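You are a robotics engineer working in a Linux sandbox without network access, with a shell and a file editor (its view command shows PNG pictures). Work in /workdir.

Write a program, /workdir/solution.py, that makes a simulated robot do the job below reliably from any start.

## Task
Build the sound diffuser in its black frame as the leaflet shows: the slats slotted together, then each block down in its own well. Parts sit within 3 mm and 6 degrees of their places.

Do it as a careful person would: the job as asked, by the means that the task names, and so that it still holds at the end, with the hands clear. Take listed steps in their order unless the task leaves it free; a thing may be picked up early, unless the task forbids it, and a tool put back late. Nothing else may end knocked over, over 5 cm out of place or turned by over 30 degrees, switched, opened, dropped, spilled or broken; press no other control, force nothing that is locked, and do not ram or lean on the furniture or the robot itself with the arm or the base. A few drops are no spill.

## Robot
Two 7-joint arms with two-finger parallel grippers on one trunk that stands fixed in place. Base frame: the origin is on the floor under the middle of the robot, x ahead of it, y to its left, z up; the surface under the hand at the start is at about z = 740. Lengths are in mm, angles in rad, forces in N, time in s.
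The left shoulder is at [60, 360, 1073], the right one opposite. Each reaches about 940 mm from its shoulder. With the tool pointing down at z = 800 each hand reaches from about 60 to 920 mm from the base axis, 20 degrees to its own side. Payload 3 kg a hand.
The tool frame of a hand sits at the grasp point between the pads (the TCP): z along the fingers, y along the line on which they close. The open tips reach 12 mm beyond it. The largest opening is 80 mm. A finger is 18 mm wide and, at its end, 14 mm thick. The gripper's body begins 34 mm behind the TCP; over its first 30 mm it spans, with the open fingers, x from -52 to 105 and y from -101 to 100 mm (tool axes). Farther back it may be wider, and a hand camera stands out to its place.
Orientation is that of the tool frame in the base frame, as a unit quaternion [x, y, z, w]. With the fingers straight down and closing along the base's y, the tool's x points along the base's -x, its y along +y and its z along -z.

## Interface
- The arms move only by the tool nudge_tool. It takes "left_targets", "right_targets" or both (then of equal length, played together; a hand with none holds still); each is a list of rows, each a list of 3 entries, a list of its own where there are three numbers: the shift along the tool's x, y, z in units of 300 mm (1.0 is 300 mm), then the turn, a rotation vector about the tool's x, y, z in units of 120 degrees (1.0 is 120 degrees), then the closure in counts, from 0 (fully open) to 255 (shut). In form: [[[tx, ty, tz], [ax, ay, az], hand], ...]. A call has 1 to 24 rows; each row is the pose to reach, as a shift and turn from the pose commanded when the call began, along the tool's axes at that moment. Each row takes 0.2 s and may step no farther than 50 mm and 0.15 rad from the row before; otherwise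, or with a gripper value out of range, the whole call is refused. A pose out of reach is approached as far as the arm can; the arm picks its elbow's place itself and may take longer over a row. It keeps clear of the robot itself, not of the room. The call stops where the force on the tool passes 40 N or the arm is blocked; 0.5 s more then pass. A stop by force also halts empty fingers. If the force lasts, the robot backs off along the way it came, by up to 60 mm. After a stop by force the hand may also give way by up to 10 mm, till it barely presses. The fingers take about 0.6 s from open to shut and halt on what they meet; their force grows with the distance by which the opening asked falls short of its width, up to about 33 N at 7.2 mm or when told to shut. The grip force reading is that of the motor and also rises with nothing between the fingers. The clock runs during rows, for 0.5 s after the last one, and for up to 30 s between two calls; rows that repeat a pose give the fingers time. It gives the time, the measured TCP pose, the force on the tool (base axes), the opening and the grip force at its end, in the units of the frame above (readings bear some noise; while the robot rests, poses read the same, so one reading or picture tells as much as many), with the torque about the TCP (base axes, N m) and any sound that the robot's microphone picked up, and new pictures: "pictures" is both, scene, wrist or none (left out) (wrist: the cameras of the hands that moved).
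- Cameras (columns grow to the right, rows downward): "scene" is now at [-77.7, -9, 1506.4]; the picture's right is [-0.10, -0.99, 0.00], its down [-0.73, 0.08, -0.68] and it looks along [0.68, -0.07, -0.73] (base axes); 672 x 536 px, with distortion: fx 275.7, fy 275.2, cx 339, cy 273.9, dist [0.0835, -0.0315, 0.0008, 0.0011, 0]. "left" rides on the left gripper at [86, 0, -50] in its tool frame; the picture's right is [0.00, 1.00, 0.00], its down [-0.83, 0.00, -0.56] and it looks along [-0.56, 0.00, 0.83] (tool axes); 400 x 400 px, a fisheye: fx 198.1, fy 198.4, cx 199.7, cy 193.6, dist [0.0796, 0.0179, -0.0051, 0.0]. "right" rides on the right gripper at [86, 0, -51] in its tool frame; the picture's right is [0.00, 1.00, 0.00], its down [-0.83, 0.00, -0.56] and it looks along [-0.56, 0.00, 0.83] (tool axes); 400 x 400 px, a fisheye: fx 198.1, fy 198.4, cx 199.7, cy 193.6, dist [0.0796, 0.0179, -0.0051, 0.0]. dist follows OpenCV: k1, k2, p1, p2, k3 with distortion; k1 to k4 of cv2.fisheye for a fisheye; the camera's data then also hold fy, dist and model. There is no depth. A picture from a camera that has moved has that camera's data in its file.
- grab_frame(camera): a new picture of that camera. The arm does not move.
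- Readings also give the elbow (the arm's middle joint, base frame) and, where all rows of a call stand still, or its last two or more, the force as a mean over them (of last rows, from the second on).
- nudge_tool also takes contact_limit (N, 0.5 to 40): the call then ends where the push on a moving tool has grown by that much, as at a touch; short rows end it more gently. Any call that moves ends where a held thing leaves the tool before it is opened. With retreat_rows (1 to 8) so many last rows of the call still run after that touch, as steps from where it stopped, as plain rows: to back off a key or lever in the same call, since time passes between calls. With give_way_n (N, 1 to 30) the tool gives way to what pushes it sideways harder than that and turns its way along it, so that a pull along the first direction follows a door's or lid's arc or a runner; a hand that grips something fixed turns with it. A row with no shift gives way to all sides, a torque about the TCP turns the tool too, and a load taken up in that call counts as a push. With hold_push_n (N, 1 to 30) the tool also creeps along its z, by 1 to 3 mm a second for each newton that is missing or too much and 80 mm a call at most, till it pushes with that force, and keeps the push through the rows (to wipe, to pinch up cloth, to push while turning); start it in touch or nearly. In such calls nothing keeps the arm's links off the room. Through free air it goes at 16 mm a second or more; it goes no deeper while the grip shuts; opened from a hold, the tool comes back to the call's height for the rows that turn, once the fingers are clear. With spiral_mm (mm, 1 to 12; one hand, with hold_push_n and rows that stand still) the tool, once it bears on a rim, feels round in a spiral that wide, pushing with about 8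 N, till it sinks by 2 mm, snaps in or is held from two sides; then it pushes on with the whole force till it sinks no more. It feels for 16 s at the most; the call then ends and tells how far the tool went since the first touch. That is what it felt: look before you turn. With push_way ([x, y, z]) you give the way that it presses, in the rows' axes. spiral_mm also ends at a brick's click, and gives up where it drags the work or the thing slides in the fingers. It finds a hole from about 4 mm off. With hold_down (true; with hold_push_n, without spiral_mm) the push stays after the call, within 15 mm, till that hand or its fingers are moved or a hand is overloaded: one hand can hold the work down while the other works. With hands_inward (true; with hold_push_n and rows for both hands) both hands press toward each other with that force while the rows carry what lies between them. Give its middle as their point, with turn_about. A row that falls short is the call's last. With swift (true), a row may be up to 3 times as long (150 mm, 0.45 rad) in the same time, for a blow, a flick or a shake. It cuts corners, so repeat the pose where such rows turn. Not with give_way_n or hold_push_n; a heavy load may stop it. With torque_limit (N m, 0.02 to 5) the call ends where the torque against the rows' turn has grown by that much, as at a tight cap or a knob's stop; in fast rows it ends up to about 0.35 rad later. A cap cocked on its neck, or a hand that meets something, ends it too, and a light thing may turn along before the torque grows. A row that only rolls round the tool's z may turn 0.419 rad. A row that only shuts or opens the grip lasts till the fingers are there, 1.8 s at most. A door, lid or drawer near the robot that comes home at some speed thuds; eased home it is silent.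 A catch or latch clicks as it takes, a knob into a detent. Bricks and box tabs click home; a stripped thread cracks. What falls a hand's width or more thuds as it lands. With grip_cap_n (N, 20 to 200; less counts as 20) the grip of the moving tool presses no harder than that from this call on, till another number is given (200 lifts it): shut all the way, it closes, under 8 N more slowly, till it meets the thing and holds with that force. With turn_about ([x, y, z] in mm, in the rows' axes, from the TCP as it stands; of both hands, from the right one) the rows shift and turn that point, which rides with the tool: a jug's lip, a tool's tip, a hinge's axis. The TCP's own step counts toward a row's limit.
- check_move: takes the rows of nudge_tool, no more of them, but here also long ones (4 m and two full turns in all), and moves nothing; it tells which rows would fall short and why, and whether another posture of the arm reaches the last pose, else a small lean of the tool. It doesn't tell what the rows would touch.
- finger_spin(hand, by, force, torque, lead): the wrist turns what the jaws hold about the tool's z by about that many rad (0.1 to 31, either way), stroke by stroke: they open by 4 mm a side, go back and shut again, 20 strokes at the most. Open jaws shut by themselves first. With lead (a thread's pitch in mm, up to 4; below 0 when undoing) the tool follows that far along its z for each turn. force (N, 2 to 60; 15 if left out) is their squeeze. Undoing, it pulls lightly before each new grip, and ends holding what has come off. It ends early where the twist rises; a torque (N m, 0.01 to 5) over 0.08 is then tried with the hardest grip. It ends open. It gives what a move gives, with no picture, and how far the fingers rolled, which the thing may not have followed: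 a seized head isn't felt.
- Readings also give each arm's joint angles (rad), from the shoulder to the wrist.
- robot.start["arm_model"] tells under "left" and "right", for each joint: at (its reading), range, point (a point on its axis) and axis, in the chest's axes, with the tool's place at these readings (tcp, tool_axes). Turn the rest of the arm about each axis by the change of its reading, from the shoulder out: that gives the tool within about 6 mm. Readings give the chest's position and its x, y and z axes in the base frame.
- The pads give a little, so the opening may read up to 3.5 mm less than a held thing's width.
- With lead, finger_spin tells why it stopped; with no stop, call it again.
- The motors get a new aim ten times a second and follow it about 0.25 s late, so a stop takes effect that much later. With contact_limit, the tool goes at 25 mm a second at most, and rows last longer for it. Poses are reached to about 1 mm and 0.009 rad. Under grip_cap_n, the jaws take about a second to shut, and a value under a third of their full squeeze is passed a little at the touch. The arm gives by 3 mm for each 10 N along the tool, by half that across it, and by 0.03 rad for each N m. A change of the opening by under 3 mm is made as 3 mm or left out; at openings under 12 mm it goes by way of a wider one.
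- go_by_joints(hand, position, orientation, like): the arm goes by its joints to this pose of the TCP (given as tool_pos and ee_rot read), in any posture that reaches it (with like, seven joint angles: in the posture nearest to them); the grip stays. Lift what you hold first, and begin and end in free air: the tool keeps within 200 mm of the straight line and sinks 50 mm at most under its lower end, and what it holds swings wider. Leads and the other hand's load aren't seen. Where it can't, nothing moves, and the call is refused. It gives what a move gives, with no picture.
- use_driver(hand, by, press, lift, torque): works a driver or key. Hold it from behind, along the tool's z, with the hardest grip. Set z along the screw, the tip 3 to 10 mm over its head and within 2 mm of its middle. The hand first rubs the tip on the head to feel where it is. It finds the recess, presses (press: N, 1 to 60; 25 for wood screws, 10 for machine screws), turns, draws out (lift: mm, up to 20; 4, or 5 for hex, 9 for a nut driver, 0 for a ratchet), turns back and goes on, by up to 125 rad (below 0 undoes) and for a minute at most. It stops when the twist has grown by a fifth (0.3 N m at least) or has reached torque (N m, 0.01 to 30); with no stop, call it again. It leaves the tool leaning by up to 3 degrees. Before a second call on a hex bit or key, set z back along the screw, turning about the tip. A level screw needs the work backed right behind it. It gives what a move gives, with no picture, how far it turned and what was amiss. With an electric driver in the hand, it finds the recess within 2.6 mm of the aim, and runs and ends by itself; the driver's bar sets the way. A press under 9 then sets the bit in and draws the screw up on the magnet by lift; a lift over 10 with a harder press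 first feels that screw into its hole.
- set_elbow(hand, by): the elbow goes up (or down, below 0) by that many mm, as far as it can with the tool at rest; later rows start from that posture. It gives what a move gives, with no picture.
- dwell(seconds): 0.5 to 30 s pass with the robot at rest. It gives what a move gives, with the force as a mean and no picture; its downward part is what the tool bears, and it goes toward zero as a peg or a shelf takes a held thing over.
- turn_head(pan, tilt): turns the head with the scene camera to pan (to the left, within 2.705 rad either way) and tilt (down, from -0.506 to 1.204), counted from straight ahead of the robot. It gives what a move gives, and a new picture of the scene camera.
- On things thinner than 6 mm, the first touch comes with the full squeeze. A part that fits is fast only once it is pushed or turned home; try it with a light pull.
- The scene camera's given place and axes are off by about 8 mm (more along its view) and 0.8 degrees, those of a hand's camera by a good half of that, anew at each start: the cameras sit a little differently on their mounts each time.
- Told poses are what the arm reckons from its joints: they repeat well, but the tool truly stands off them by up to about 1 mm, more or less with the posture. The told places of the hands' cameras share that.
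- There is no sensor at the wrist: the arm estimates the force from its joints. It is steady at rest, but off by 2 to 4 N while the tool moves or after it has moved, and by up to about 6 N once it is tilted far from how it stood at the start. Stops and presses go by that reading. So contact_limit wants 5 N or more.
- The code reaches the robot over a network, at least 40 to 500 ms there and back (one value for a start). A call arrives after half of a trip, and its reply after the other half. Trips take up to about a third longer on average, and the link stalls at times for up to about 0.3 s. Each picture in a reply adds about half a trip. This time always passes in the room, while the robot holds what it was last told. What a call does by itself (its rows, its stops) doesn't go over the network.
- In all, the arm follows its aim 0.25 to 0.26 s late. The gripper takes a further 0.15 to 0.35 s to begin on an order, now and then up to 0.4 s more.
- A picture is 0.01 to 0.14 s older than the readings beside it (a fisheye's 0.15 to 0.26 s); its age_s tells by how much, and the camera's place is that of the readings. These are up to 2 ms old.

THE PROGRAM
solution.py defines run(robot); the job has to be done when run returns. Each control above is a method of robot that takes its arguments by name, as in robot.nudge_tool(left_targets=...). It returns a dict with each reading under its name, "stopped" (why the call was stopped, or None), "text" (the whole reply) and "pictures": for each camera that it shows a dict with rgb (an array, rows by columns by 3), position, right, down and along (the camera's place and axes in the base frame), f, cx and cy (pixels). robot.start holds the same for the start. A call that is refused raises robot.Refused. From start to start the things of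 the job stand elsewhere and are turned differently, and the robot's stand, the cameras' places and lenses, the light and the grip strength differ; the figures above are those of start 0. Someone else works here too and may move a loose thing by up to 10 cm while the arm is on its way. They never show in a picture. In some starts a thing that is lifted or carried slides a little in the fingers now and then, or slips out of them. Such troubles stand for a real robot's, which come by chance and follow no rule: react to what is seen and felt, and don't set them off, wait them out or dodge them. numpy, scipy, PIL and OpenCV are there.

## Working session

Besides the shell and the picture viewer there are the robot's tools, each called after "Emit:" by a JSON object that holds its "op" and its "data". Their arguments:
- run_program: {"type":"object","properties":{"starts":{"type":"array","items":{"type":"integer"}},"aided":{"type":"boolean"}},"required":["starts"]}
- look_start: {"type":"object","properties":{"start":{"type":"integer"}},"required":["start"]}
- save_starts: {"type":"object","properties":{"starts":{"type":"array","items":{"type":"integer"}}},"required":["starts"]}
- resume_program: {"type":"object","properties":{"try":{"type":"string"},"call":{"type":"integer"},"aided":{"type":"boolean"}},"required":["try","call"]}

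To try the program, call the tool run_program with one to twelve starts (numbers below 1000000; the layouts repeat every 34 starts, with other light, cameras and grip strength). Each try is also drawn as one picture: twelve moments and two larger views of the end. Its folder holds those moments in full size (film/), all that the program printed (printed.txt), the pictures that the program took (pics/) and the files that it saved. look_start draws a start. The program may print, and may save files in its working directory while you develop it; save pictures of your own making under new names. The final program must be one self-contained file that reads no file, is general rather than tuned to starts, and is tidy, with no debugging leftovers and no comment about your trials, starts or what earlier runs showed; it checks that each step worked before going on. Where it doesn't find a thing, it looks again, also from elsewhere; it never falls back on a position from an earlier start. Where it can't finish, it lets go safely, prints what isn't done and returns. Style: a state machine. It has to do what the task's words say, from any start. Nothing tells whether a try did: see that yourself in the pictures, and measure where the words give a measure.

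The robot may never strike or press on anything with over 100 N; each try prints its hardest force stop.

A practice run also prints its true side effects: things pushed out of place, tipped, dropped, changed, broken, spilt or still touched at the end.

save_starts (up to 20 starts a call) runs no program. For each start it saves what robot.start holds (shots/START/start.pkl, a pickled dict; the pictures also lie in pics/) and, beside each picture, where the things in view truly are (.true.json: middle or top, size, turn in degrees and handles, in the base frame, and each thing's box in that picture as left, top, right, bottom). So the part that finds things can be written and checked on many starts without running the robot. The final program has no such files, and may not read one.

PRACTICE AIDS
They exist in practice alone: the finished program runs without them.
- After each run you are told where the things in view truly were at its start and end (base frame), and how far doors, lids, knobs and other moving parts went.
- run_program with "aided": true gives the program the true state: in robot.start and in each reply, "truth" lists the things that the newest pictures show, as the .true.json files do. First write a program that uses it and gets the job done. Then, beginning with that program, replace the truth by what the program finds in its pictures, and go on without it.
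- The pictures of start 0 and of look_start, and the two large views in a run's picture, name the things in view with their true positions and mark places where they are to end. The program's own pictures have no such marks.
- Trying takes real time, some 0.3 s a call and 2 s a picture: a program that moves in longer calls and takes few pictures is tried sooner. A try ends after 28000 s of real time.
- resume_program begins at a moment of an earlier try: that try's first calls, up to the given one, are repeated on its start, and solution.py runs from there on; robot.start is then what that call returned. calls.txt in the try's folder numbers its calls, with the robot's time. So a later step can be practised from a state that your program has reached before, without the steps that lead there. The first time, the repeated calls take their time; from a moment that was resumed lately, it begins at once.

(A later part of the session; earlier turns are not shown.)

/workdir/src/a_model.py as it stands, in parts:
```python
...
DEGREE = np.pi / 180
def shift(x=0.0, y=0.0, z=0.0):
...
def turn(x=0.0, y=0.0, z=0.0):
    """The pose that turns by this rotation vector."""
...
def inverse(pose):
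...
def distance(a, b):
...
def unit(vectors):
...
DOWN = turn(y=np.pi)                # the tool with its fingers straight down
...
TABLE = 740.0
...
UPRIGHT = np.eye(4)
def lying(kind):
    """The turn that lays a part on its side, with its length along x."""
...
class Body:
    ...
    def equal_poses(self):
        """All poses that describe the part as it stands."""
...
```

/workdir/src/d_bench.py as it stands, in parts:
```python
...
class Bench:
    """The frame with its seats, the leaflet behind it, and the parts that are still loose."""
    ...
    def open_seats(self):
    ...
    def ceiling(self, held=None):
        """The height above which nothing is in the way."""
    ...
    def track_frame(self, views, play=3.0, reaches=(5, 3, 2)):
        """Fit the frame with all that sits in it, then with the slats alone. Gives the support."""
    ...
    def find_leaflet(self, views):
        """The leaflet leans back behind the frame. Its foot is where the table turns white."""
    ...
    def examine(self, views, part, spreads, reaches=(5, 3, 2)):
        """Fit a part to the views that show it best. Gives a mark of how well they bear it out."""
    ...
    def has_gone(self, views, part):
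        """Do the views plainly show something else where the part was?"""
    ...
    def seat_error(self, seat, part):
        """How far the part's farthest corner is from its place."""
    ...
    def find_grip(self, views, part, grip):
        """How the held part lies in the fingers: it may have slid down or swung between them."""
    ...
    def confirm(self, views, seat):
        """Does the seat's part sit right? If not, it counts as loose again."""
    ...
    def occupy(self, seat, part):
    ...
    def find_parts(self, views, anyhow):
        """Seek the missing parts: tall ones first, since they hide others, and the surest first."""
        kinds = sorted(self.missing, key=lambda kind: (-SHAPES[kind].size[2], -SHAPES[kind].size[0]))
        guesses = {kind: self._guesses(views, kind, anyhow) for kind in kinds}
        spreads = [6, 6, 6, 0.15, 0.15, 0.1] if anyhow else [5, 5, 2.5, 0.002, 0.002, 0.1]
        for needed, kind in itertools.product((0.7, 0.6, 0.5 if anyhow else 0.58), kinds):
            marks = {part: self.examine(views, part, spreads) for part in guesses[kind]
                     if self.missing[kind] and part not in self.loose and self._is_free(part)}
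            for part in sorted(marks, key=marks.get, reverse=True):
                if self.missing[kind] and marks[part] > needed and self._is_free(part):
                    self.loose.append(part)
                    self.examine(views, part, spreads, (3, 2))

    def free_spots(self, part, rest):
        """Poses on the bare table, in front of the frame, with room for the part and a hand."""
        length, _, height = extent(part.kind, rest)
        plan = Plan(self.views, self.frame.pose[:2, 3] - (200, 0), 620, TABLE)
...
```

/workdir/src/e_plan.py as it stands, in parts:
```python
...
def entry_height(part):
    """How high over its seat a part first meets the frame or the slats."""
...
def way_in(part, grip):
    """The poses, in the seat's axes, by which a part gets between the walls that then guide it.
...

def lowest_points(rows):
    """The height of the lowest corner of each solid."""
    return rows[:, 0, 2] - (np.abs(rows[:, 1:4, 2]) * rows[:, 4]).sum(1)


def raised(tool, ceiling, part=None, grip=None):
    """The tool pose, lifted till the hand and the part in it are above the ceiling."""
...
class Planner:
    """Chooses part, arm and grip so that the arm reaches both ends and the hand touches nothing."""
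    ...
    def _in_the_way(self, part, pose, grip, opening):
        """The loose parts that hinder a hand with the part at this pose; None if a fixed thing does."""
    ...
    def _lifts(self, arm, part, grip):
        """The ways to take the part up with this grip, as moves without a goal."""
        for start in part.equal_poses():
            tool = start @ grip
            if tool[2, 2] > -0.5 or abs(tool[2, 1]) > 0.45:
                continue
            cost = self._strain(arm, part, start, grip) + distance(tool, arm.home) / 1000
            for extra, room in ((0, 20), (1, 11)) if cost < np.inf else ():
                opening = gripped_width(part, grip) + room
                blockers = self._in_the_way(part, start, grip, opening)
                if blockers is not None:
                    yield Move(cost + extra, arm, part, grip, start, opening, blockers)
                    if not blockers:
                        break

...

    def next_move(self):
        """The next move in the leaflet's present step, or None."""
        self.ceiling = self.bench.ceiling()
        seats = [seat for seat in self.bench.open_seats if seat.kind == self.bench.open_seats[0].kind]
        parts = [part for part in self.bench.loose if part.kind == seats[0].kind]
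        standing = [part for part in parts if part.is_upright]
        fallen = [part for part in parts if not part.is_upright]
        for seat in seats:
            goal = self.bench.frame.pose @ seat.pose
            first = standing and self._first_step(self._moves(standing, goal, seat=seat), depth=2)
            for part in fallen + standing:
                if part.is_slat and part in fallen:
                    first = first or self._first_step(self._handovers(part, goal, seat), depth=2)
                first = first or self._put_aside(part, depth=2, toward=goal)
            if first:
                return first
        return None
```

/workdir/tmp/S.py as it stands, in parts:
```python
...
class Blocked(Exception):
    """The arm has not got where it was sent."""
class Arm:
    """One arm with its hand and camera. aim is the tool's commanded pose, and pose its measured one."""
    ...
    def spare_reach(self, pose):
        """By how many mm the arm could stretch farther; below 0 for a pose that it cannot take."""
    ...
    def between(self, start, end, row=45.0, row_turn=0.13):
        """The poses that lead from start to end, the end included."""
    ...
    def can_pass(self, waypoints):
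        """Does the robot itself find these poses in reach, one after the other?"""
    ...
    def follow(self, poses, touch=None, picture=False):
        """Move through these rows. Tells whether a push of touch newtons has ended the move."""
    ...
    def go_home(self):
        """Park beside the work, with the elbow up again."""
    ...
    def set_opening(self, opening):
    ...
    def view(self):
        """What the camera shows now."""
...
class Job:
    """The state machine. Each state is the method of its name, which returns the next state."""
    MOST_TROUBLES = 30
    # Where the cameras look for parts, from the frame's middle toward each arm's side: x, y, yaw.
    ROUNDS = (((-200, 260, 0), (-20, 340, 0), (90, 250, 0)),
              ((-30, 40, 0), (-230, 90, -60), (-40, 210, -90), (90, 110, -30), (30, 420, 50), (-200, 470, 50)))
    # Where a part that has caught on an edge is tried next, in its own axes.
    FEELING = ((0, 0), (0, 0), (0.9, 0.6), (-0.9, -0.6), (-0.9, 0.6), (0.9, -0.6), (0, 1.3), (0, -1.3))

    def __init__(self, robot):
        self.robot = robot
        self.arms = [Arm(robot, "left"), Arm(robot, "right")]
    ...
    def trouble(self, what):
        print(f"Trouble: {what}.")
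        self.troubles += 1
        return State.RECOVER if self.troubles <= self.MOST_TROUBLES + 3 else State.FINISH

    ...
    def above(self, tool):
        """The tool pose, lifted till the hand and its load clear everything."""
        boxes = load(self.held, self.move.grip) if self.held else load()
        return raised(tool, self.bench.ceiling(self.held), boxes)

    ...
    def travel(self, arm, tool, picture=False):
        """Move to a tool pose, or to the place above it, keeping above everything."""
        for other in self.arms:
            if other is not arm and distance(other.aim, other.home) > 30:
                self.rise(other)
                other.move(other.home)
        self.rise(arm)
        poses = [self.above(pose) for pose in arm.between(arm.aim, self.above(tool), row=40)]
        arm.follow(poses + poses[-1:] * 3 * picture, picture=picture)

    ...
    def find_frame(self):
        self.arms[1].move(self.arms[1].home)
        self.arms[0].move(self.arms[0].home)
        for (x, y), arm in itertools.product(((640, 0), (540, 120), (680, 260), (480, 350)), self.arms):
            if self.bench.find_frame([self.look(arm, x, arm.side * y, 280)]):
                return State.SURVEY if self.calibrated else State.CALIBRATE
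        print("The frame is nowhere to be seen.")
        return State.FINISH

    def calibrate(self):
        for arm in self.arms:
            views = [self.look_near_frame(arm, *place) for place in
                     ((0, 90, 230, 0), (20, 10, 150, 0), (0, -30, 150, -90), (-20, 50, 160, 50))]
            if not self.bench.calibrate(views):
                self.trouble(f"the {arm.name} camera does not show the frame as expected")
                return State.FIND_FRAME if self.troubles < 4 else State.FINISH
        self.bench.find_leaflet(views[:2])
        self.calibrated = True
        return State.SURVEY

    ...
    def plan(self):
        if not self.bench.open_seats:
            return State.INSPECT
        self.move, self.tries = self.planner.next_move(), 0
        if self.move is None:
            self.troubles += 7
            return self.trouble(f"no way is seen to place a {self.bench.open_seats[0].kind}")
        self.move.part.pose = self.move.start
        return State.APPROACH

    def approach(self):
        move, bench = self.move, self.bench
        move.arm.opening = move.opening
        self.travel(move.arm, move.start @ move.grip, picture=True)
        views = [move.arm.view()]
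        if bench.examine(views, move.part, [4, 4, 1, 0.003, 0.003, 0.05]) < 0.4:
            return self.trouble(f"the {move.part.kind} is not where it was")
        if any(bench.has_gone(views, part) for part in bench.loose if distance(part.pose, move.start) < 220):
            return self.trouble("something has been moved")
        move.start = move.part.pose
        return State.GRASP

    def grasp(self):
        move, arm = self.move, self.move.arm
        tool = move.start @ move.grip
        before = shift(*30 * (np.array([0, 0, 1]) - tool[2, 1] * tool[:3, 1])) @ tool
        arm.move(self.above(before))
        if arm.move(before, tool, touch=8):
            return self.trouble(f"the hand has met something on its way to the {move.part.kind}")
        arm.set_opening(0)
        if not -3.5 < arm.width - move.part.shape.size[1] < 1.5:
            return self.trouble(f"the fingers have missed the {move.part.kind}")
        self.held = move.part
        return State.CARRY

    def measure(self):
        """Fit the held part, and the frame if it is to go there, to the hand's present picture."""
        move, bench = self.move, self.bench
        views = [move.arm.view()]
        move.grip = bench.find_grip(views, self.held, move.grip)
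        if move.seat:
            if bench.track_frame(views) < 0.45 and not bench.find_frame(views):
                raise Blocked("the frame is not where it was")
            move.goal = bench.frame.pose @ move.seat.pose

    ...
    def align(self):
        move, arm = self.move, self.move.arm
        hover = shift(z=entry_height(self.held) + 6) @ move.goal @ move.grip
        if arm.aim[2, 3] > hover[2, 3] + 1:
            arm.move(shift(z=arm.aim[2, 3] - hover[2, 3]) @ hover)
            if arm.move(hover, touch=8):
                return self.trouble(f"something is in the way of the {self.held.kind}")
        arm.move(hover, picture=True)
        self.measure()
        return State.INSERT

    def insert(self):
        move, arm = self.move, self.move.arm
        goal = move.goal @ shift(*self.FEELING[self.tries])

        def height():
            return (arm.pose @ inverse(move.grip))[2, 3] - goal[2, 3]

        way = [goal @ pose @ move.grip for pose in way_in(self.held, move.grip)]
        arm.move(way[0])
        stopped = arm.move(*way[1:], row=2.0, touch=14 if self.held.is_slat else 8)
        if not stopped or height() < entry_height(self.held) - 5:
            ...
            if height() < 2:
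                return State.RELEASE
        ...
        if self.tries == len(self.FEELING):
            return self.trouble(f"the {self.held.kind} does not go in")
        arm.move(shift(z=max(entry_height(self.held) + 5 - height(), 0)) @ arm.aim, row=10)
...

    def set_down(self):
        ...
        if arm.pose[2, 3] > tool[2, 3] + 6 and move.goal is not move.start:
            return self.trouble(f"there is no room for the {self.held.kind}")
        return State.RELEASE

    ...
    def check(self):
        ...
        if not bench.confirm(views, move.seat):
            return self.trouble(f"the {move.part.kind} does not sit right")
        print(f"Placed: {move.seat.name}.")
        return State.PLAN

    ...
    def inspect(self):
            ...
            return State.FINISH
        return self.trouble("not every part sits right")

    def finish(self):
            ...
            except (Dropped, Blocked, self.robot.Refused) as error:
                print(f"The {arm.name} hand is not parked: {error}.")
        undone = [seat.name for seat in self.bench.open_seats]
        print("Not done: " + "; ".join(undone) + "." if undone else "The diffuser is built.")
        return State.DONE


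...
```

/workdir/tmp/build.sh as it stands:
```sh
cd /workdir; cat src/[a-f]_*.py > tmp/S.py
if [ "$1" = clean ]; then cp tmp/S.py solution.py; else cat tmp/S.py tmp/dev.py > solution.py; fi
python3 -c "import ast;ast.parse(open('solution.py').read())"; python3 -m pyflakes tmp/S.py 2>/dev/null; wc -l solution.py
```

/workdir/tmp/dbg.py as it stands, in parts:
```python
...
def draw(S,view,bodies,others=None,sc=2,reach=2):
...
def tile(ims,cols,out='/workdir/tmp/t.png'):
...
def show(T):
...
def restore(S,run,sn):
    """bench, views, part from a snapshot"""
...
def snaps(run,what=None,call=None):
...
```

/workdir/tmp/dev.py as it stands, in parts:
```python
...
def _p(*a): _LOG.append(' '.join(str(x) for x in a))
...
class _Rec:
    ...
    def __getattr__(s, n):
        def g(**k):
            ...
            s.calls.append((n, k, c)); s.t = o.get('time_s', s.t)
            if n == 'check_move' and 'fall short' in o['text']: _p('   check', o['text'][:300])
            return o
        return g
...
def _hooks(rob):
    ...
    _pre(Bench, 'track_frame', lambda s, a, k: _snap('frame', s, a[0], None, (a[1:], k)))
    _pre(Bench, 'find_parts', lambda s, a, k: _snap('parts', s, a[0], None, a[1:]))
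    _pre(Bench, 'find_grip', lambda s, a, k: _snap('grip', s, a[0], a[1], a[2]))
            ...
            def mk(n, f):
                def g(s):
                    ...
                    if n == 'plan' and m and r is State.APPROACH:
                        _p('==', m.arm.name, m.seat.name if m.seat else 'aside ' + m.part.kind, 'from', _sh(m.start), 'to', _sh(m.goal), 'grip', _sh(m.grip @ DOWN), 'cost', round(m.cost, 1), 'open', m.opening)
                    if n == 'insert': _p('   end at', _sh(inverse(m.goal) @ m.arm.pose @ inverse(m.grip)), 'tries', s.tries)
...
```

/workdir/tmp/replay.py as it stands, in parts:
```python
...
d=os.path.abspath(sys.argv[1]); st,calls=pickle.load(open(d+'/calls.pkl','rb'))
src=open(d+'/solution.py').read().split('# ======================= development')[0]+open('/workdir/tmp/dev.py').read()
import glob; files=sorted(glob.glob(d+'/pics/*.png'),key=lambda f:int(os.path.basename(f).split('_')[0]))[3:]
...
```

View /workdir/tmp/t.png

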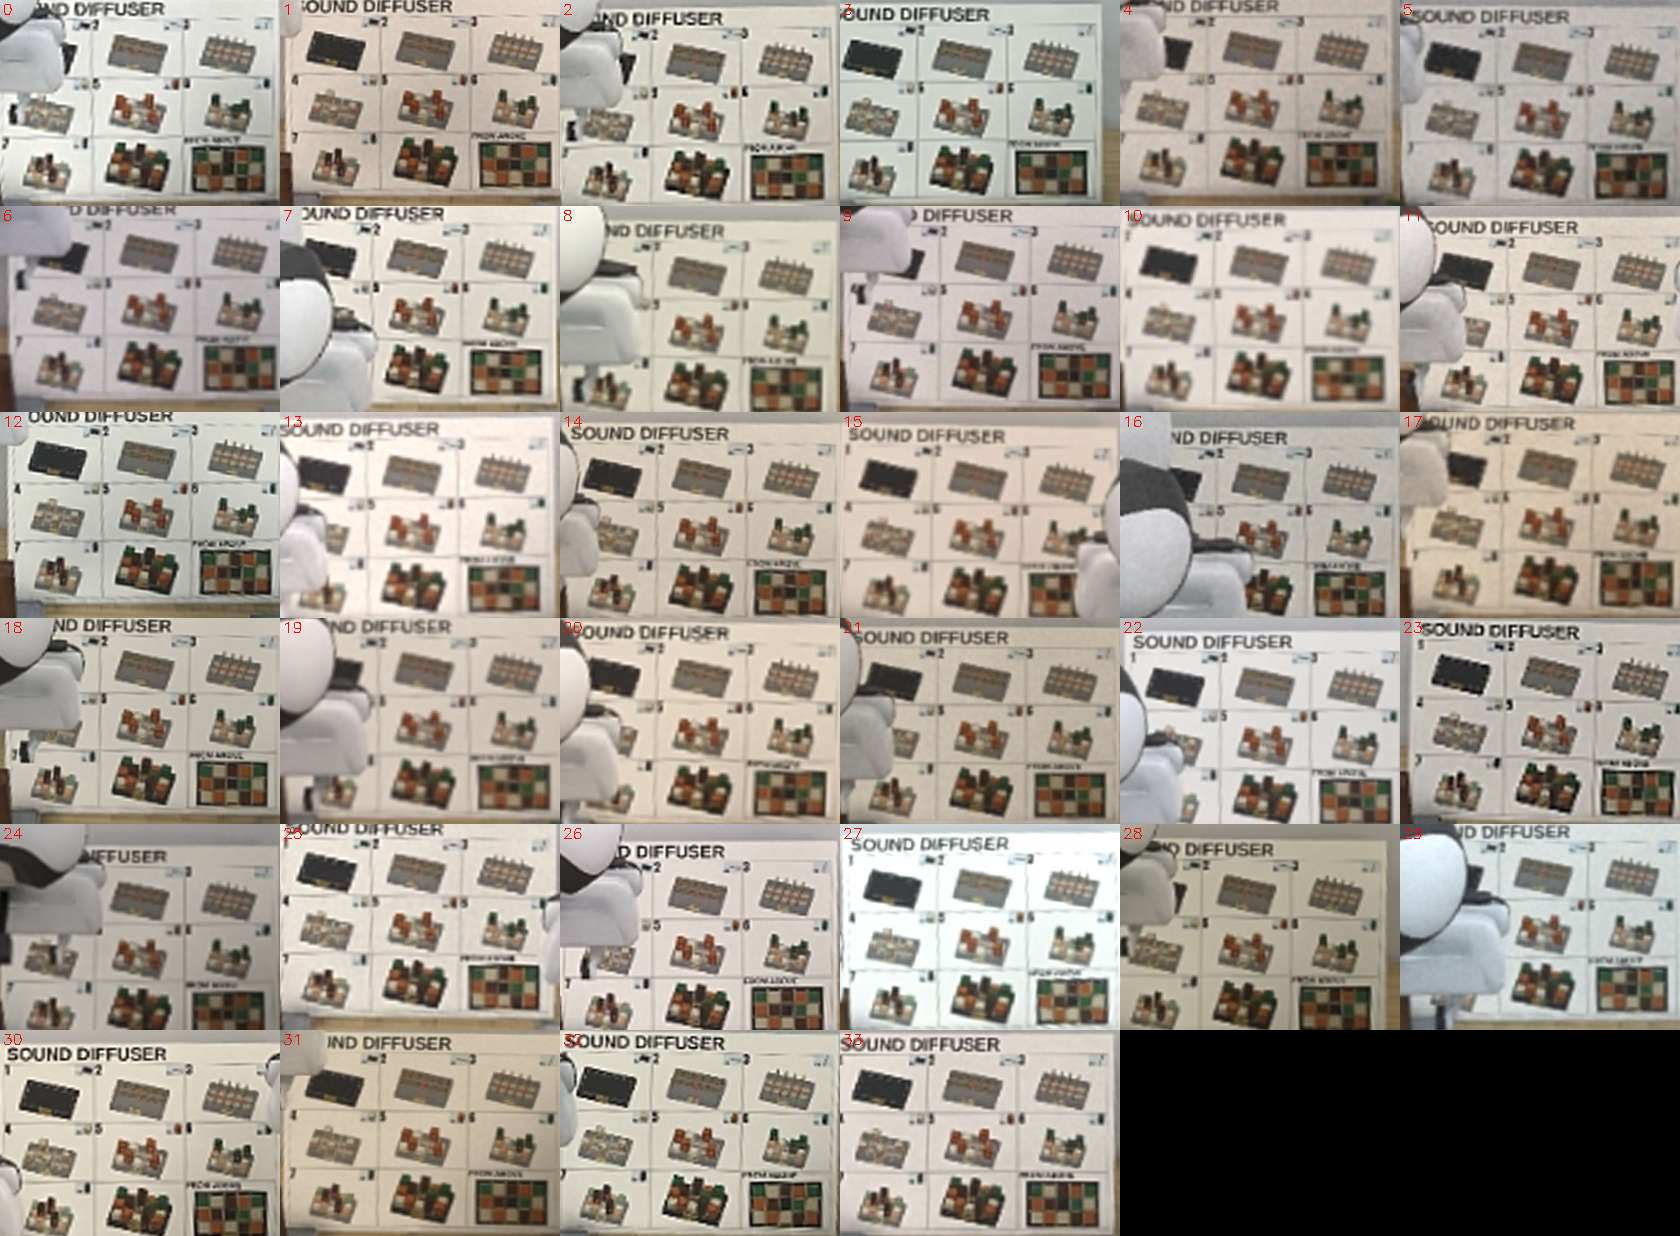

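```bash
cd /workdir && python3 - <<'E'
import re
p='src/e_plan.py'; s=open(p).read()
s=s.replace('''    def next_move(self):
''','''    def resting_place(self, move):
        """Where the hand can put down what it holds: on a free spot, or else where it came from."""
        for rest in (UPRIGHT, lying(move.part.kind)):
            for spot in self.bench.free_spots(move.part, rest):
                for pose in Body(move.part.kind, spot).equal_poses():
                    tool = pose @ move.grip
                    if (is_from_above(tool) and move.arm.spare_reach(tool) > 10
                            and self._in_the_way(move.part, pose, move.grip, move.width + self.RELEASE) == []):
                        return pose
        return move.start

    def next_move(self):
''')
s=s.replace('''            if tool[2, 2] > -0.5 or abs(tool[2, 1]) > 0.45:
                continue
''','''            if not is_from_above(tool):
                continue
''')
s=s.replace('''def lowest_points(rows):''','''def is_from_above(tool):
    """Do the fingers point more down than sideways, and close about level?"""
    return tool[2, 2] < -0.5 and abs(tool[2, 1]) < 0.45


def lowest_points(rows):''')
open(p,'w').write(s)
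E
cat > src/f_job.py <<'E'
# ---------------------------------------------------------------------------------------------
# The job
# ---------------------------------------------------------------------------------------------

class State(Enum):
    FIND_FRAME = auto()     # look for the frame
    CALIBRATE = auto()      # calibrate both hand cameras on it
    SURVEY = auto()         # look for the loose parts
    PLAN = auto()           # choose the next move
    APPROACH = auto()       # go over the part and see that it is still there
    GRASP = auto()
    CARRY = auto()          # bring it over its goal and see how it lies in the fingers
    HAND_OVER = auto()      # pass a slat that lay flat to the other hand
    ALIGN = auto()          # measure part and frame again, just over the seat
    INSERT = auto()
    SET_DOWN = auto()       # put the part on the table
    RELEASE = auto()
    CHECK = auto()          # see that the part is where it was meant to go
    INSPECT = auto()        # look the finished diffuser over
    RECOVER = auto()        # get clear after something has gone wrong
    FINISH = auto()
    DONE = auto()


class Job:
    """The state machine. Each state is the method of its name, which returns the next state."""
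    MOST_TROUBLES, MOST_MOVES = 30, 80
    # Where the cameras look for parts, from the frame's middle toward each arm's side: x, y, yaw.
    ROUNDS = (((-200, 260, 0), (-20, 340, 0), (90, 250, 0)),
              ((-30, 40, 0), (-230, 90, -60), (-40, 210, -90), (90, 110, -30), (30, 420, 50), (-200, 470, 50)))
    # Where a part that has caught on an edge is tried next, in its own axes.
    FEELING = ((0, 0), (0, 0), (0.9, 0.6), (-0.9, -0.6), (-0.9, 0.6), (0.9, -0.6), (0, 1.3), (0, -1.3))
    NUDGED = (4, 4, 1, 0.003, 0.003, 0.05)      # how far a loose part may be from where it is thought

    def __init__(self, robot):
        self.robot = robot
        self.arms = [Arm(robot, "left"), Arm(robot, "right")]
        self.bench = Bench()
        self.planner = Planner(self.bench, self.arms, self.is_feasible)
        self.move = self.held = self.trouble_spot = None
        self.calibrated = self.putting_back = False
        self.troubles = self.moves = self.tries = 0

    def run(self):
        state = State.FIND_FRAME
        while state is not State.DONE:
            try:
                state = getattr(self, state.name.lower())()
            except Dropped as error:
                self.held = None
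                state = self.trouble(error)
            except (Blocked, self.robot.Refused) as error:
                state = self.trouble(error)

    def trouble(self, what, weight=1):
        print(f"Trouble: {what}.")
        self.troubles += weight
        self.trouble_spot = self.move and self.move.arm.pose[:2, 3]
        return State.RECOVER if self.troubles <= self.MOST_TROUBLES + 3 else State.FINISH

    # -- getting about --

    def above(self, arm, tool):
        """The tool pose, lifted till the hand and its load clear everything."""
        load = (self.held, self.move.grip) if self.held and arm is self.move.arm else ()
        return raised(tool, self.bench.ceiling(self.held), *load)

    def rise(self, arm, picture=False):
        top = self.above(arm, arm.aim)
        if distance(top, arm.aim) > 1 or picture:
            arm.follow(arm.between(arm.aim, top, row=25) + [top] * 3 * picture, picture=picture)

    def park(self, arm):
        if distance(arm.aim, arm.home) > 30:
            self.rise(arm)
            arm.go_home()

    def other(self, arm):
        return self.arms[arm is self.arms[0]]

    def travel(self, arm, tool, picture=False):
        """Move to a tool pose, or to the place above it, keeping above everything."""
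        self.park(self.other(arm))
        self.rise(arm)
        poses = [self.above(arm, pose) for pose in arm.between(arm.aim, self.above(arm, tool), row=40)]
        arm.follow(poses + poses[-1:] * 3 * picture, picture=picture)

    def look(self, arm, x, y, height, yaw=0.0):
        """A view from over this point, or from as near as the arm gets. Yaw is toward the arm's side."""
        tool = shift(x, y, TABLE + height) @ turn(z=arm.side * yaw * DEGREE) @ DOWN
        for _ in range(40):
            if arm.spare_reach(tool) < 25:
                tool[:2, 3] += 10 * unit((arm.shoulder + (450, 0, 0) - tool[:3, 3])[:2])
        self.travel(arm, tool, picture=True)
        return arm.view()

    def look_near_frame(self, arm, x, y, height, yaw=0.0):
        """As look, but from the frame's middle, and with y toward the arm's own side."""
        middle = self.bench.frame.pose[:2, 3]
        return self.look(arm, middle[0] + x, middle[1] + arm.side * y, height, yaw)

    def nearer_arm(self, y):
        return self.arms[0 if y > 0 else 1]

    # -- finding things --

    def find_frame(self):
        for arm in self.arms:
            self.park(arm)
        for (x, y), arm in itertools.product(((640, 0), (540, 120), (680, 260), (480, 350)), self.arms):
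            if self.bench.find_frame([self.look(arm, x, arm.side * y, 280)]):
                return State.SURVEY if self.calibrated else State.CALIBRATE
        print("The frame is nowhere to be seen.")
        return State.FINISH

    def calibrate(self):
        for arm in self.arms:
            views = [self.look_near_frame(arm, *place) for place in
                     ((0, 90, 230, 0), (20, 10, 150, 0), (0, -30, 150, -90), (-20, 50, 160, 50))]
            if not self.bench.calibrate(views):
                return self.trouble(f"the {arm.name} camera does not show the frame as expected", weight=8)
        self.bench.find_leaflet(views[:2])
        self.calibrated = True
        return State.SURVEY

    def survey(self):
        bench, views = self.bench, []
        if self.trouble_spot is not None:
            x, y = self.trouble_spot
            arm = self.nearer_arm(y)
            views += [self.look(arm, x - 40, y, 190), self.look(arm, x, y + 40 * arm.side, 190, -90)]
        for places in self.ROUNDS:
            for arm in sorted(self.arms, key=lambda arm: -distance(arm.aim, arm.home)):
                views += [self.look_near_frame(arm, x, y, 250, yaw) for x, y, yaw in places]
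            bench.find_parts(views, anyhow=self.troubles > 0 or places is not self.ROUNDS[0])
            if not bench.missing:
                break
        return State.PLAN

    # -- moving a part --

    def is_feasible(self, move):
        """Ask the robot whether the arm gets through a move, with the other arm out of its way."""
        self.park(self.other(move.arm))
        take, put = move.start @ move.grip, move.goal @ move.grip
        over_take, over_put = (raised(tool, self.bench.ceiling(), move.part, move.grip) for tool in (take, put))
        return (move.arm.can_pass([over_take, take, over_take, over_put, put])
                and (move.onward is None or self.is_feasible(move.onward)))

    def plan(self):
        if not self.bench.open_seats:
            return State.INSPECT
        if self.troubles >= self.MOST_TROUBLES or self.moves >= self.MOST_MOVES:
            return State.FINISH
        self.move, self.tries, self.putting_back = self.planner.next_move(), 0, False
        if self.move is None:
            return self.trouble(f"no way is seen to place a {self.bench.open_seats[0].kind}", weight=8)
        self.moves += 1
        self.move.part.pose = self.move.start
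        return State.APPROACH

    def approach(self):
        move, bench = self.move, self.bench
        move.arm.opening = move.opening
        self.travel(move.arm, move.start @ move.grip, picture=True)
        views = [move.arm.view()]
        if bench.examine(views, move.part, self.NUDGED) < bench.PART_SEEN:
            return self.trouble(f"the {move.part.kind} is not where it was")
        if any(bench.has_gone(views, part) for part in bench.loose if distance(part.pose, move.start) < 220):
            return self.trouble("something has been moved")
        move.start = move.part.pose
        return State.GRASP

    def close_on(self, move):
        """Shut the fingers. Tells whether they hold something as wide as the part."""
        move.arm.set_opening(0)
        return -3.5 < move.arm.width - move.width < 1.5

    def grasp(self):
        move, arm = self.move, self.move.arm
        tool = move.start @ move.grip
        before = shift(*30 * (np.array([0, 0, 1]) - tool[2, 1] * tool[:3, 1])) @ tool
        arm.move(self.above(arm, before))
        if move.part.is_slat and not move.part.is_upright:
            # A flat slat is so low that the finger tips feel for what it lies on.
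            touched = arm.move(before, shift(z=-4) @ tool, touch=6)
            stopped = touched and arm.pose[2, 3] > tool[2, 3] + 3
            arm.move(shift(z=0.7 if touched else arm.pose[2, 3] - arm.aim[2, 3] + 0.7) @ arm.aim)
        else:
            stopped = arm.move(before, tool, touch=8)
        if stopped:
            return self.trouble(f"the hand has met something on its way to the {move.part.kind}")
        if not self.close_on(move):
            return self.trouble(f"the fingers have missed the {move.part.kind}")
        self.held = move.part
        return State.CARRY

    def measure(self):
        """Fit the held part, and the frame if it is to go there, to the hand's present picture."""
        move, bench = self.move, self.bench
        views = [move.arm.view()]
        move.grip = bench.find_grip(views, self.held, move.grip)
        if move.seat:
            if bench.track_frame(views) < bench.FRAME_SEEN and not bench.find_frame(views):
                raise Blocked("the frame is not where it was")
            move.goal = bench.frame.pose @ move.seat.pose

    def carry(self):
        move = self.move
        self.travel(move.arm, move.goal @ move.grip, picture=True)
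        self.measure()
        return State.HAND_OVER if move.onward else State.ALIGN if move.seat else State.SET_DOWN

    def hand_over(self):
        giving, taking = self.move, self.move.onward
        giver, taker, tool = giving.arm, taking.arm, taking.start @ taking.grip
        giver.move(giving.goal @ giving.grip)
        taker.opening = taking.opening
        taker.move(tool @ shift(z=-110), tool @ shift(z=-40))
        if taker.move(tool, touch=8) or not self.close_on(taking):
            taker.set_opening(taking.opening)
            taker.move(tool @ shift(z=-110))
            return self.trouble(f"the {taker.name} hand has missed the {self.held.kind}")
        self.move = taking
        giver.set_opening(giving.opening)
        giver.move(giver.aim @ shift(z=-70))
        return State.CARRY

    def align(self):
        move, arm = self.move, self.move.arm
        hover = shift(z=entry_height(self.held) + 6) @ move.goal @ move.grip
        if arm.aim[2, 3] > hover[2, 3] + 1:
            arm.move(shift(z=arm.aim[2, 3] - hover[2, 3]) @ hover)
            if arm.move(hover, touch=8):
                return self.trouble(f"something is in the way of the {self.held.kind}")
        arm.move(hover, picture=True)
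        self.measure()
        return State.INSERT

    def insert(self):
        move, arm = self.move, self.move.arm
        goal = move.goal @ shift(*self.FEELING[self.tries])

        def height():
            return (arm.pose @ inverse(move.grip))[2, 3] - goal[2, 3]

        way = [goal @ pose @ move.grip for pose in way_in(self.held, move.grip)]
        arm.move(way[0])
        stopped = arm.move(*way[1:], row=2.0, touch=14 if self.held.is_slat else 8)
        if not stopped or height() < entry_height(self.held) - 5:
            arm.move(shift(z=-3) @ goal @ move.grip, row=3.0, touch=22)
            if height() < 2:
                return State.RELEASE
        self.tries += 1
        if self.tries == len(self.FEELING):
            return self.trouble(f"the {self.held.kind} does not go in")
        arm.move(shift(z=max(entry_height(self.held) + 5 - height(), 0)) @ arm.aim, row=10)
        return State.ALIGN

    def set_down(self):
        move, arm = self.move, self.move.arm
        tool = move.goal @ move.grip
        self.travel(arm, tool)
        if not arm.move(shift(z=10) @ tool, touch=8):
            arm.move(shift(z=-3) @ tool, row=2.0, touch=6)
        if arm.pose[2, 3] > tool[2, 3] + 6 and not self.putting_back:
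            return self.trouble(f"there is no room for the {self.held.kind}")
        return State.RELEASE

    def release(self):
        move, arm = self.move, self.move.arm
        move.part.pose, self.held = move.goal, None
        arm.set_opening(move.width + Planner.RELEASE)
        self.rise(arm, picture=True)
        return State.RECOVER if self.putting_back else State.CHECK

    def check(self):
        move, bench = self.move, self.bench
        views = [move.arm.view()]
        if not move.seat:
            if bench.examine(views, move.part, self.NUDGED) < bench.PART_SEEN:
                return self.trouble(f"the {move.part.kind} is not where it was set down")
            return State.PLAN
        bench.occupy(move.seat, move.part)
        bench.track_frame(views)
        if not bench.confirm(views, move.seat):
            return self.trouble(f"the {move.part.kind} does not sit right")
        print(f"Placed: {move.seat.name}.")
        return State.PLAN

    # -- ending --

    def recover(self):
        if self.held:
            self.move = replace(self.move, goal=self.planner.resting_place(self.move), seat=None, onward=None)
            self.putting_back = True
            return State.CARRY
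        for arm in self.arms:
            if arm.opening == 0:
                arm.set_opening(min(max(arm.width + Planner.RELEASE, self.move.opening), 80))
            self.rise(arm)
        if self.troubles >= self.MOST_TROUBLES:
            return State.FINISH
        return State.SURVEY if self.calibrated else State.FIND_FRAME

    def inspect(self):
        bench = self.bench
        arm = self.nearer_arm(bench.frame.pose[1, 3])
        views = [self.look_near_frame(arm, 0, y, 220, yaw) for y, yaw in ((60, 0), (-40, 0), (-30, -90))]
        if bench.track_frame(views) < bench.FRAME_SEEN:
            bench.find_frame(views)
        if all([bench.confirm(views, seat) for seat in bench.seats if not seat.part.is_slat]):
            return State.FINISH
        return self.trouble("not every part sits right", weight=4)

    def finish(self):
        self.held = None
        for arm in self.arms:
            try:
                if arm.opening == 0:
                    arm.set_opening(min(arm.width + Planner.RELEASE, 80))
                self.park(arm)
            except (Dropped, Blocked, self.robot.Refused) as error:
                print(f"The {arm.name} hand is not parked: {error}.")
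        undone = [seat.name for seat in self.bench.open_seats]
        print("Not done: " + "; ".join(undone) + "." if undone else "The diffuser is built.")
        return State.DONE


def run(robot):
    Job(robot).run()
E
python3 - <<'E'
p='/workdir/src/d_bench.py'; s=open(p).read()
s=s.replace('''        """Seek the missing parts: tall ones first, since they hide others, and the surest first."""
        kinds =''','''        """Seek all parts afresh: tall ones first, since they hide others, and the surest first."""
        self.views, self.loose = views, []
        kinds =''')
s=s.replace('''                    self.examine(views, part, spreads, (3, 2))
''','''                    self.examine(views, part, spreads, (3, 2))
        for seat, part in itertools.product(self.open_seats, self.loose):
            if part.kind == seat.kind and self.seat_error(seat, part) < 3:
                self.occupy(seat, part)
''')
open(p,'w').write(s)
p='/workdir/tmp/dev.py'; s=open(p).read()
s=s.replace("m.seat.name if m.seat else 'aside ' + m.part.kind","m.seat.name if m.seat else ('handover ' if m.onward else 'aside ') + m.part.kind")
s=s.replace("if n == 'check_move' and 'fall short' in o['text']: _p('   check', o['text'][:300])","if n == 'check_move' and 'fall short' in o['text']: _p('   check', o['text'][:300])\n            if n == 'go_by_joints': _p('   joints', k['hand'], o[k['hand'] + '_elbow'])")
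open(p,'w').write(s)
E
sh tmp/build.sh; cat tmp/replay.py | head -40
```

```text
1602 solution.py
# replays a run's own program on its recorded replies, with the present add-on
import sys,os,pickle,cv2,json
d=os.path.abspath(sys.argv[1]); st,calls=pickle.load(open(d+'/calls.pkl','rb'))
src=open(d+'/solution.py').read().split('# ======================= development')[0]+open('/workdir/tmp/dev.py').read()
import glob; files=sorted(glob.glob(d+'/pics/*.png'),key=lambda f:int(os.path.basename(f).split('_')[0]))[3:]
class R:
    class Refused(Exception): pass
    start=st; i=0
    def __getattr__(s,n):
        def g(**k):
            nn,kk,o=calls[s.i]; s.i+=1; assert nn==n,(s.i,nn,n)
            if isinstance(o,str): raise s.Refused(o)
            o=dict(o)
            if o.get('pictures'): o['pictures']={h:dict(p,rgb=cv2.imread(files.pop(0))[:,:,::-1].copy()) for h,p in o['pictures'].items()}
            return o
        return g
os.makedirs('/workdir/tmp/rp',exist_ok=True); os.chdir('/workdir/tmp/rp')
import types; m=types.ModuleType('sol'); sys.modules['sol']=m; exec(src,m.__dict__); m.run(R())
os.system(f'cp snaps.pkl {d}/')
```

```bash
cd /workdir && python3 - <<'E'
p='/workdir/src/f_job.py'; s=open(p).read()
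s=s.replace('''            touched = arm.move(before, shift(z=-4) @ tool, touch=6)
            stopped = touched and arm.pose[2, 3] > tool[2, 3] + 3
            arm.move(shift(z=0.7 if touched else arm.pose[2, 3] - arm.aim[2, 3] + 0.7) @ arm.aim)
''','''            stopped = arm.move(before, shift(z=-4) @ tool, touch=6) and arm.pose[2, 3] > tool[2, 3] + 3
            arm.move(shift(z=arm.pose[2, 3] + 0.7 - arm.aim[2, 3]) @ arm.aim)
''')
open(p,'w').write(s)
E
sh tmp/build.sh
cat > tmp/t8.py <<'E'
# re-run the surveys of a run offline: t8.py run [call ...] ; suffix a = anyhow, u = upright only
import sys; sys.path.insert(0,'/workdir/tmp')
from dbg import *
import S
run=sys.argv[1]; want=sys.argv[2:]
for sn in snaps(run,'parts'):
    w=[a for a in want if a.rstrip('aus')==str(sn['call'])]
    if want and not w: continue
    b,V,_=restore(S,run,sn); t=time.time(); anyhow=bool(sn['extra'][0]) if sn['extra'] else False
    if w and 'a' in w[0]: anyhow=True
    if w and 'u' in w[0]: anyhow=False
    b.find_parts(V,anyhow)
    print(sn['call'],len(V),'anyhow',anyhow,f'{time.time()-t:.0f}s','missing',dict(b.missing))
    if w:
        for p in b.loose: print('  ',p.kind,show(p.pose),round(b.examine(V,p,[.01]*3+[1e-4]*3,(2,)),2))
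        if 's' in w[0]: tile([cv2.resize(draw(S,v,b.loose,b.bodies),(560,560),interpolation=cv2.INTER_AREA) for v in V[:9]],3)
E
sed -i "s/_snap('parts', s, a\[0\], None, a\[1:\])/_snap('parts', s, a[0], None, a[1:] + tuple(k.values()))/" tmp/dev.py; sh tmp/build.sh; python3 tmp/t8.py runs/009_start0
```

```text
1601 solution.py
1601 solution.py
19 6 anyhow False 10s missing {}
33 18 anyhow True 76s missing {}
216 6 anyhow False 4s missing {}
226 6 anyhow False 4s missing {}
397 6 anyhow False 1s missing {'brown block': 1}
411 18 anyhow True 9s missing {}
500 6 anyhow False 1s missing {'brown block': 1}
514 18 anyhow True 10s missing {}
```

Emit:
{"op": "run_program", "data": {"starts": [27,2,7]}}

```text
start 27: the program ran to its end; ended at 815 s after 363 calls; force stops 0; side effects: none; picture: runs/010_start27/film.png
truly, at the start (base frame, mm): long slat middle [784.0, 155.0, 758.0], turned -90.0 degrees; long slat middle [820.0, 155.0, 758.0], turned -90.0 degrees; short slat middle [640.0, 155.0, 758.0], turned -90.0 degrees; short slat middle [676.0, 155.0, 758.0], turned -90.0 degrees; short slat middle [712.0, 155.0, 758.0], turned -90.0 degrees; short slat middle [748.0, 155.0, 758.0], turned -90.0 degrees; white wooden block middle [658.0, -470.0, 766.0], turned -89.0 degrees; white wooden block middle [556.0, -269.0, 762.0], turned 93.0 degrees; white wooden block middle [543.0, -335.0, 762.0], turned 39.0 degrees; white wooden block middle [728.0, -469.0, 766.0], turned -89.0 degrees; orange wooden block middle [727.0, -399.0, 776.0], turned -89.0 degrees; orange wooden block middle [727.0, -329.0, 776.0], turned -89.0 degrees; orange wooden block middle [798.0, -469.0, 776.0], turned -89.0 degrees; orange wooden block middle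 [797.0, -399.0, 776.0], turned -89.0 degrees; green wooden block middle [797.0, -329.0, 786.0], turned -89.0 degrees; green wooden block middle [868.0, -468.0, 786.0], turned -89.0 degrees
truly, at the end (base frame, mm): long slat middle [732.0, -140.0, 772.0], turned -90.0 degrees; short slat middle [710.0, -73.0, 772.0], turned 0.0 degrees; short slat middle [710.0, -118.0, 772.0], turned -180.0 degrees; short slat middle [710.0, -207.0, 772.0], turned -180.0 degrees; short slat middle [710.0, -163.0, 772.0], turned -180.0 degrees; white wooden block middle [709.0, -230.0, 780.0], turned -89.0 degrees; white wooden block middle [754.0, -95.0, 780.0], turned 90.0 degrees; white wooden block middle [664.0, -140.0, 780.0], turned 0.0 degrees; white wooden block middle [664.0, -51.0, 780.0], turned -89.0 degrees; orange wooden block middle [755.0, -185.0, 790.0], turned -90.0 degrees; orange wooden block middle [710.0, -51.0, 790.0], turned -90.0 degrees; orange wooden block middle [665.0, -95.0, 790.0], turned -90.0 degrees; orange wooden block middle [665.0, -229.0, 790.0], turned -90.0 degrees; green wooden block middle [754.0, -50.0, 800.0], turned -90.0 degrees; green wooden block middle [755.0, -229.0, 800.0], turned -90.0 degrees; green wooden block middle [710.0, -185.0, 800.0], turned -90.0 degrees
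Trouble: the fingers have missed the white block.
The diffuser is built.

start 2: the program ran to its end; ended at 3588 s after 1202 calls; force stops 0; side effects: none; picture: runs/010_start2/film.png
truly, at the start (base frame, mm): long slat middle [734.0, 305.0, 758.0], turned -90.0 degrees; long slat middle [770.0, 305.0, 758.0], turned -90.0 degrees; short slat middle [590.0, 305.0, 758.0], turned -90.0 degrees; short slat middle [626.0, 305.0, 758.0], turned -90.0 degrees; short slat middle [662.0, 305.0, 758.0], turned -90.0 degrees; short slat middle [698.0, 305.0, 758.0], turned -90.0 degrees; white wooden block middle [612.0, -330.0, 766.0], turned -90.0 degrees; white wooden block middle [467.0, -242.0, 762.0], turned -180.0 degrees; white wooden block middle [462.0, -167.0, 762.0], turned -110.0 degrees; white wooden block middle [682.0, -330.0, 766.0], turned -90.0 degrees; orange wooden block middle [682.0, -260.0, 776.0], turned -90.0 degrees; orange wooden block middle [682.0, -190.0, 776.0], turned -90.0 degrees; orange wooden block middle [752.0, -330.0, 776.0], turned -90.0 degrees; orange wooden block middle [752.0, -260.0, 776.0], turned -90.0 degrees; green wooden block middle [752.0, -190.0, 786.0], turned -90.0 degrees; green wooden block middle [822.0, -330.0, 786.0], turned -90.0 degrees
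truly, at the end (base frame, mm): long slat middle [684.0, 9.0, 772.0], turned -90.0 degrees; long slat middle [639.0, 10.0, 772.0], turned -90.0 degrees; short slat middle [662.0, 77.0, 772.0], turned 0.0 degrees; short slat middle [432.0, 303.0, 742.0], turned -179.0 degrees; short slat middle [661.0, -58.0, 772.0], turned 0.0 degrees; short slat middle [697.0, 289.0, 758.0], turned -90.0 degrees; white wooden block middle [612.0, -330.0, 766.0], turned -90.0 degrees; white wooden block middle [467.0, -242.0, 762.0], turned -180.0 degrees; white wooden block middle [462.0, -167.0, 762.0], turned -110.0 degrees; white wooden block middle [682.0, -330.0, 766.0], turned -90.0 degrees; orange wooden block middle [682.0, -260.0, 776.0], turned -90.0 degrees; orange wooden block middle [682.0, -190.0, 776.0], turned -90.0 degrees; orange wooden block middle [752.0, -330.0, 776.0], turned -90.0 degrees; orange wooden block middle [752.0, -260.0, 776.0], turned -90.0 degrees; green wooden block middle [752.0, -190.0, 786.0], turned -90.0 degrees; green wooden block middle [822.0, -330.0, 786.0], turned -90.0 degrees
Trouble: the short slat does not sit right.
Trouble: the fingers have missed the short slat.
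Trouble: the short slat does not go in.
Trouble: the short slat does not go in.
Trouble: the fingers have missed the short slat.
Trouble: the short slat does not go in.
Trouble: the short slat does not go in.
Trouble: the fingers have missed the short slat.
Trouble: the short slat does not go in.
Trouble: the short slat does not go in.
Trouble: the short slat is not where it was.
Trouble: the short slat does not go in.
Trouble: the short slat does not go in.
Trouble: the fingers have missed the short slat.
Trouble: the short slat does not go in.
Trouble: the short slat does not go in.
Trouble: the left arm was held up: it fell short.
Trouble: the short slat is not where it was.
Trouble: the short slat does not go in.
Trouble: the fingers have missed the short slat.
Trouble: the short slat does not go in.
Trouble: the left arm was held up: it fell short.
Trouble: the left arm was held up: it fell short.
Trouble: the fingers have missed the short slat.
Trouble: the short slat does not go in.
Trouble: the short slat does not go in.
Trouble: the left arm was held up: it fell short.
Trouble: the short slat does not go in.
Trouble: the left arm was held up: it fell short.
Trouble: the left arm was held up: it fell short.
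Not done: short slat, column 1; short slat, column 2; short slat, column 3; white block, row 1, column 2; white block, row 2, column 5; white block, row 3, column 1; white block, row 3, column 3; orange block, row 1, column 4; orange block, row 2, column 1; orange block, row 3, column 2; orange block, row 3, column 5; green block, row 1, column 1; green block, row 1, column 5; green block, row 2, column 4; brown block, row 1, column 3; brown block, row 2, column 2; brown block, row 3, column 4.

start 7: the program ran to its end; ended at 2059 s after 713 calls; force stops 0; side effects: none; picture: runs/010_start7/film.png
truly, at the start (base frame, mm): long slat middle [734.0, 155.0, 758.0], turned -90.0 degrees; long slat middle [770.0, 155.0, 758.0], turned -90.0 degrees; short slat middle [590.0, 155.0, 758.0], turned -90.0 degrees; short slat middle [626.0, 155.0, 758.0], turned -90.0 degrees; short slat middle [662.0, 155.0, 758.0], turned -90.0 degrees; short slat middle [698.0, 155.0, 758.0], turned -90.0 degrees; white wooden block middle [605.0, -475.0, 766.0], turned -90.0 degrees; white wooden block middle [441.0, -340.0, 762.0], turned 98.0 degrees; white wooden block middle [539.0, -305.0, 762.0], turned 151.0 degrees; white wooden block middle [675.0, -475.0, 766.0], turned -90.0 degrees; orange wooden block middle [675.0, -405.0, 776.0], turned -90.0 degrees; orange wooden block middle [675.0, -335.0, 776.0], turned -90.0 degrees; orange wooden block middle [745.0, -475.0, 776.0], turned -90.0 degrees; orange wooden block middle [745.0, -405.0, 776.0], turned -90.0 degrees; green wooden block middle [745.0, -335.0, 786.0], turned -90.0 degrees; green wooden block middle [815.0, -475.0, 786.0], turned -90.0 degrees
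truly, at the end (base frame, mm): long slat middle [683.0, -139.0, 772.0], turned -90.0 degrees; long slat middle [638.0, -139.0, 772.0], turned -90.0 degrees; short slat middle [661.0, -72.0, 772.0], turned 0.0 degrees; short slat middle [660.0, -117.0, 772.0], turned -180.0 degrees; short slat middle [481.0, 121.0, 754.0], turned 0.0 degrees; short slat middle [698.0, 155.0, 758.0], turned -90.0 degrees; white wooden block middle [605.0, -475.0, 766.0], turned -90.0 degrees; white wooden block middle [441.0, -340.0, 762.0], turned 98.0 degrees; white wooden block middle [539.0, -305.0, 762.0], turned 151.0 degrees; white wooden block middle [675.0, -475.0, 766.0], turned -90.0 degrees; orange wooden block middle [675.0, -405.0, 776.0], turned -90.0 degrees; orange wooden block middle [675.0, -335.0, 776.0], turned -90.0 degrees; orange wooden block middle [745.0, -475.0, 776.0], turned -90.0 degrees; orange wooden block middle [745.0, -405.0, 776.0], turned -90.0 degrees; green wooden block middle [745.0, -335.0, 786.0], turned -90.0 degrees; green wooden block middle [815.0, -475.0, 786.0], turned -90.0 degrees
Trouble: the left arm was held up: it fell short.
Trouble: the fingers have missed the short slat.
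Trouble: no way is seen to place a short slat.
Trouble: no way is seen to place a short slat.
Trouble: the left arm was held up: it fell short.
Trouble: the left arm was held up: it fell short.
Trouble: the short slat does not go in.
Trouble: the right arm was held up: it fell short.
Trouble: the right arm was held up: it fell short.
Trouble: the short slat does not go in.
Trouble: the right arm was held up: it fell short.
Trouble: the short slat does not go in.
Trouble: the right arm was held up: it fell short.
Trouble: the short slat does not go in.
Trouble: the short slat does not go in.
Trouble: the right arm was held up: it fell short.
Not done: short slat, column 2; short slat, column 3; short slat, column 4; white block, row 1, column 2; white block, row 2, column 5; white block, row 3, column 1; white block, row 3, column 3; orange block, row 1, column 4; orange block, row 2, column 1; orange block, row 3, column 2; orange block, row 3, column 5; green block, row 1, column 1; green block, row 1, column 5; green block, row 2, column 4; brown block, row 1, column 3; brown block, row 2, column 2; brown block, row 3, column 4.
```

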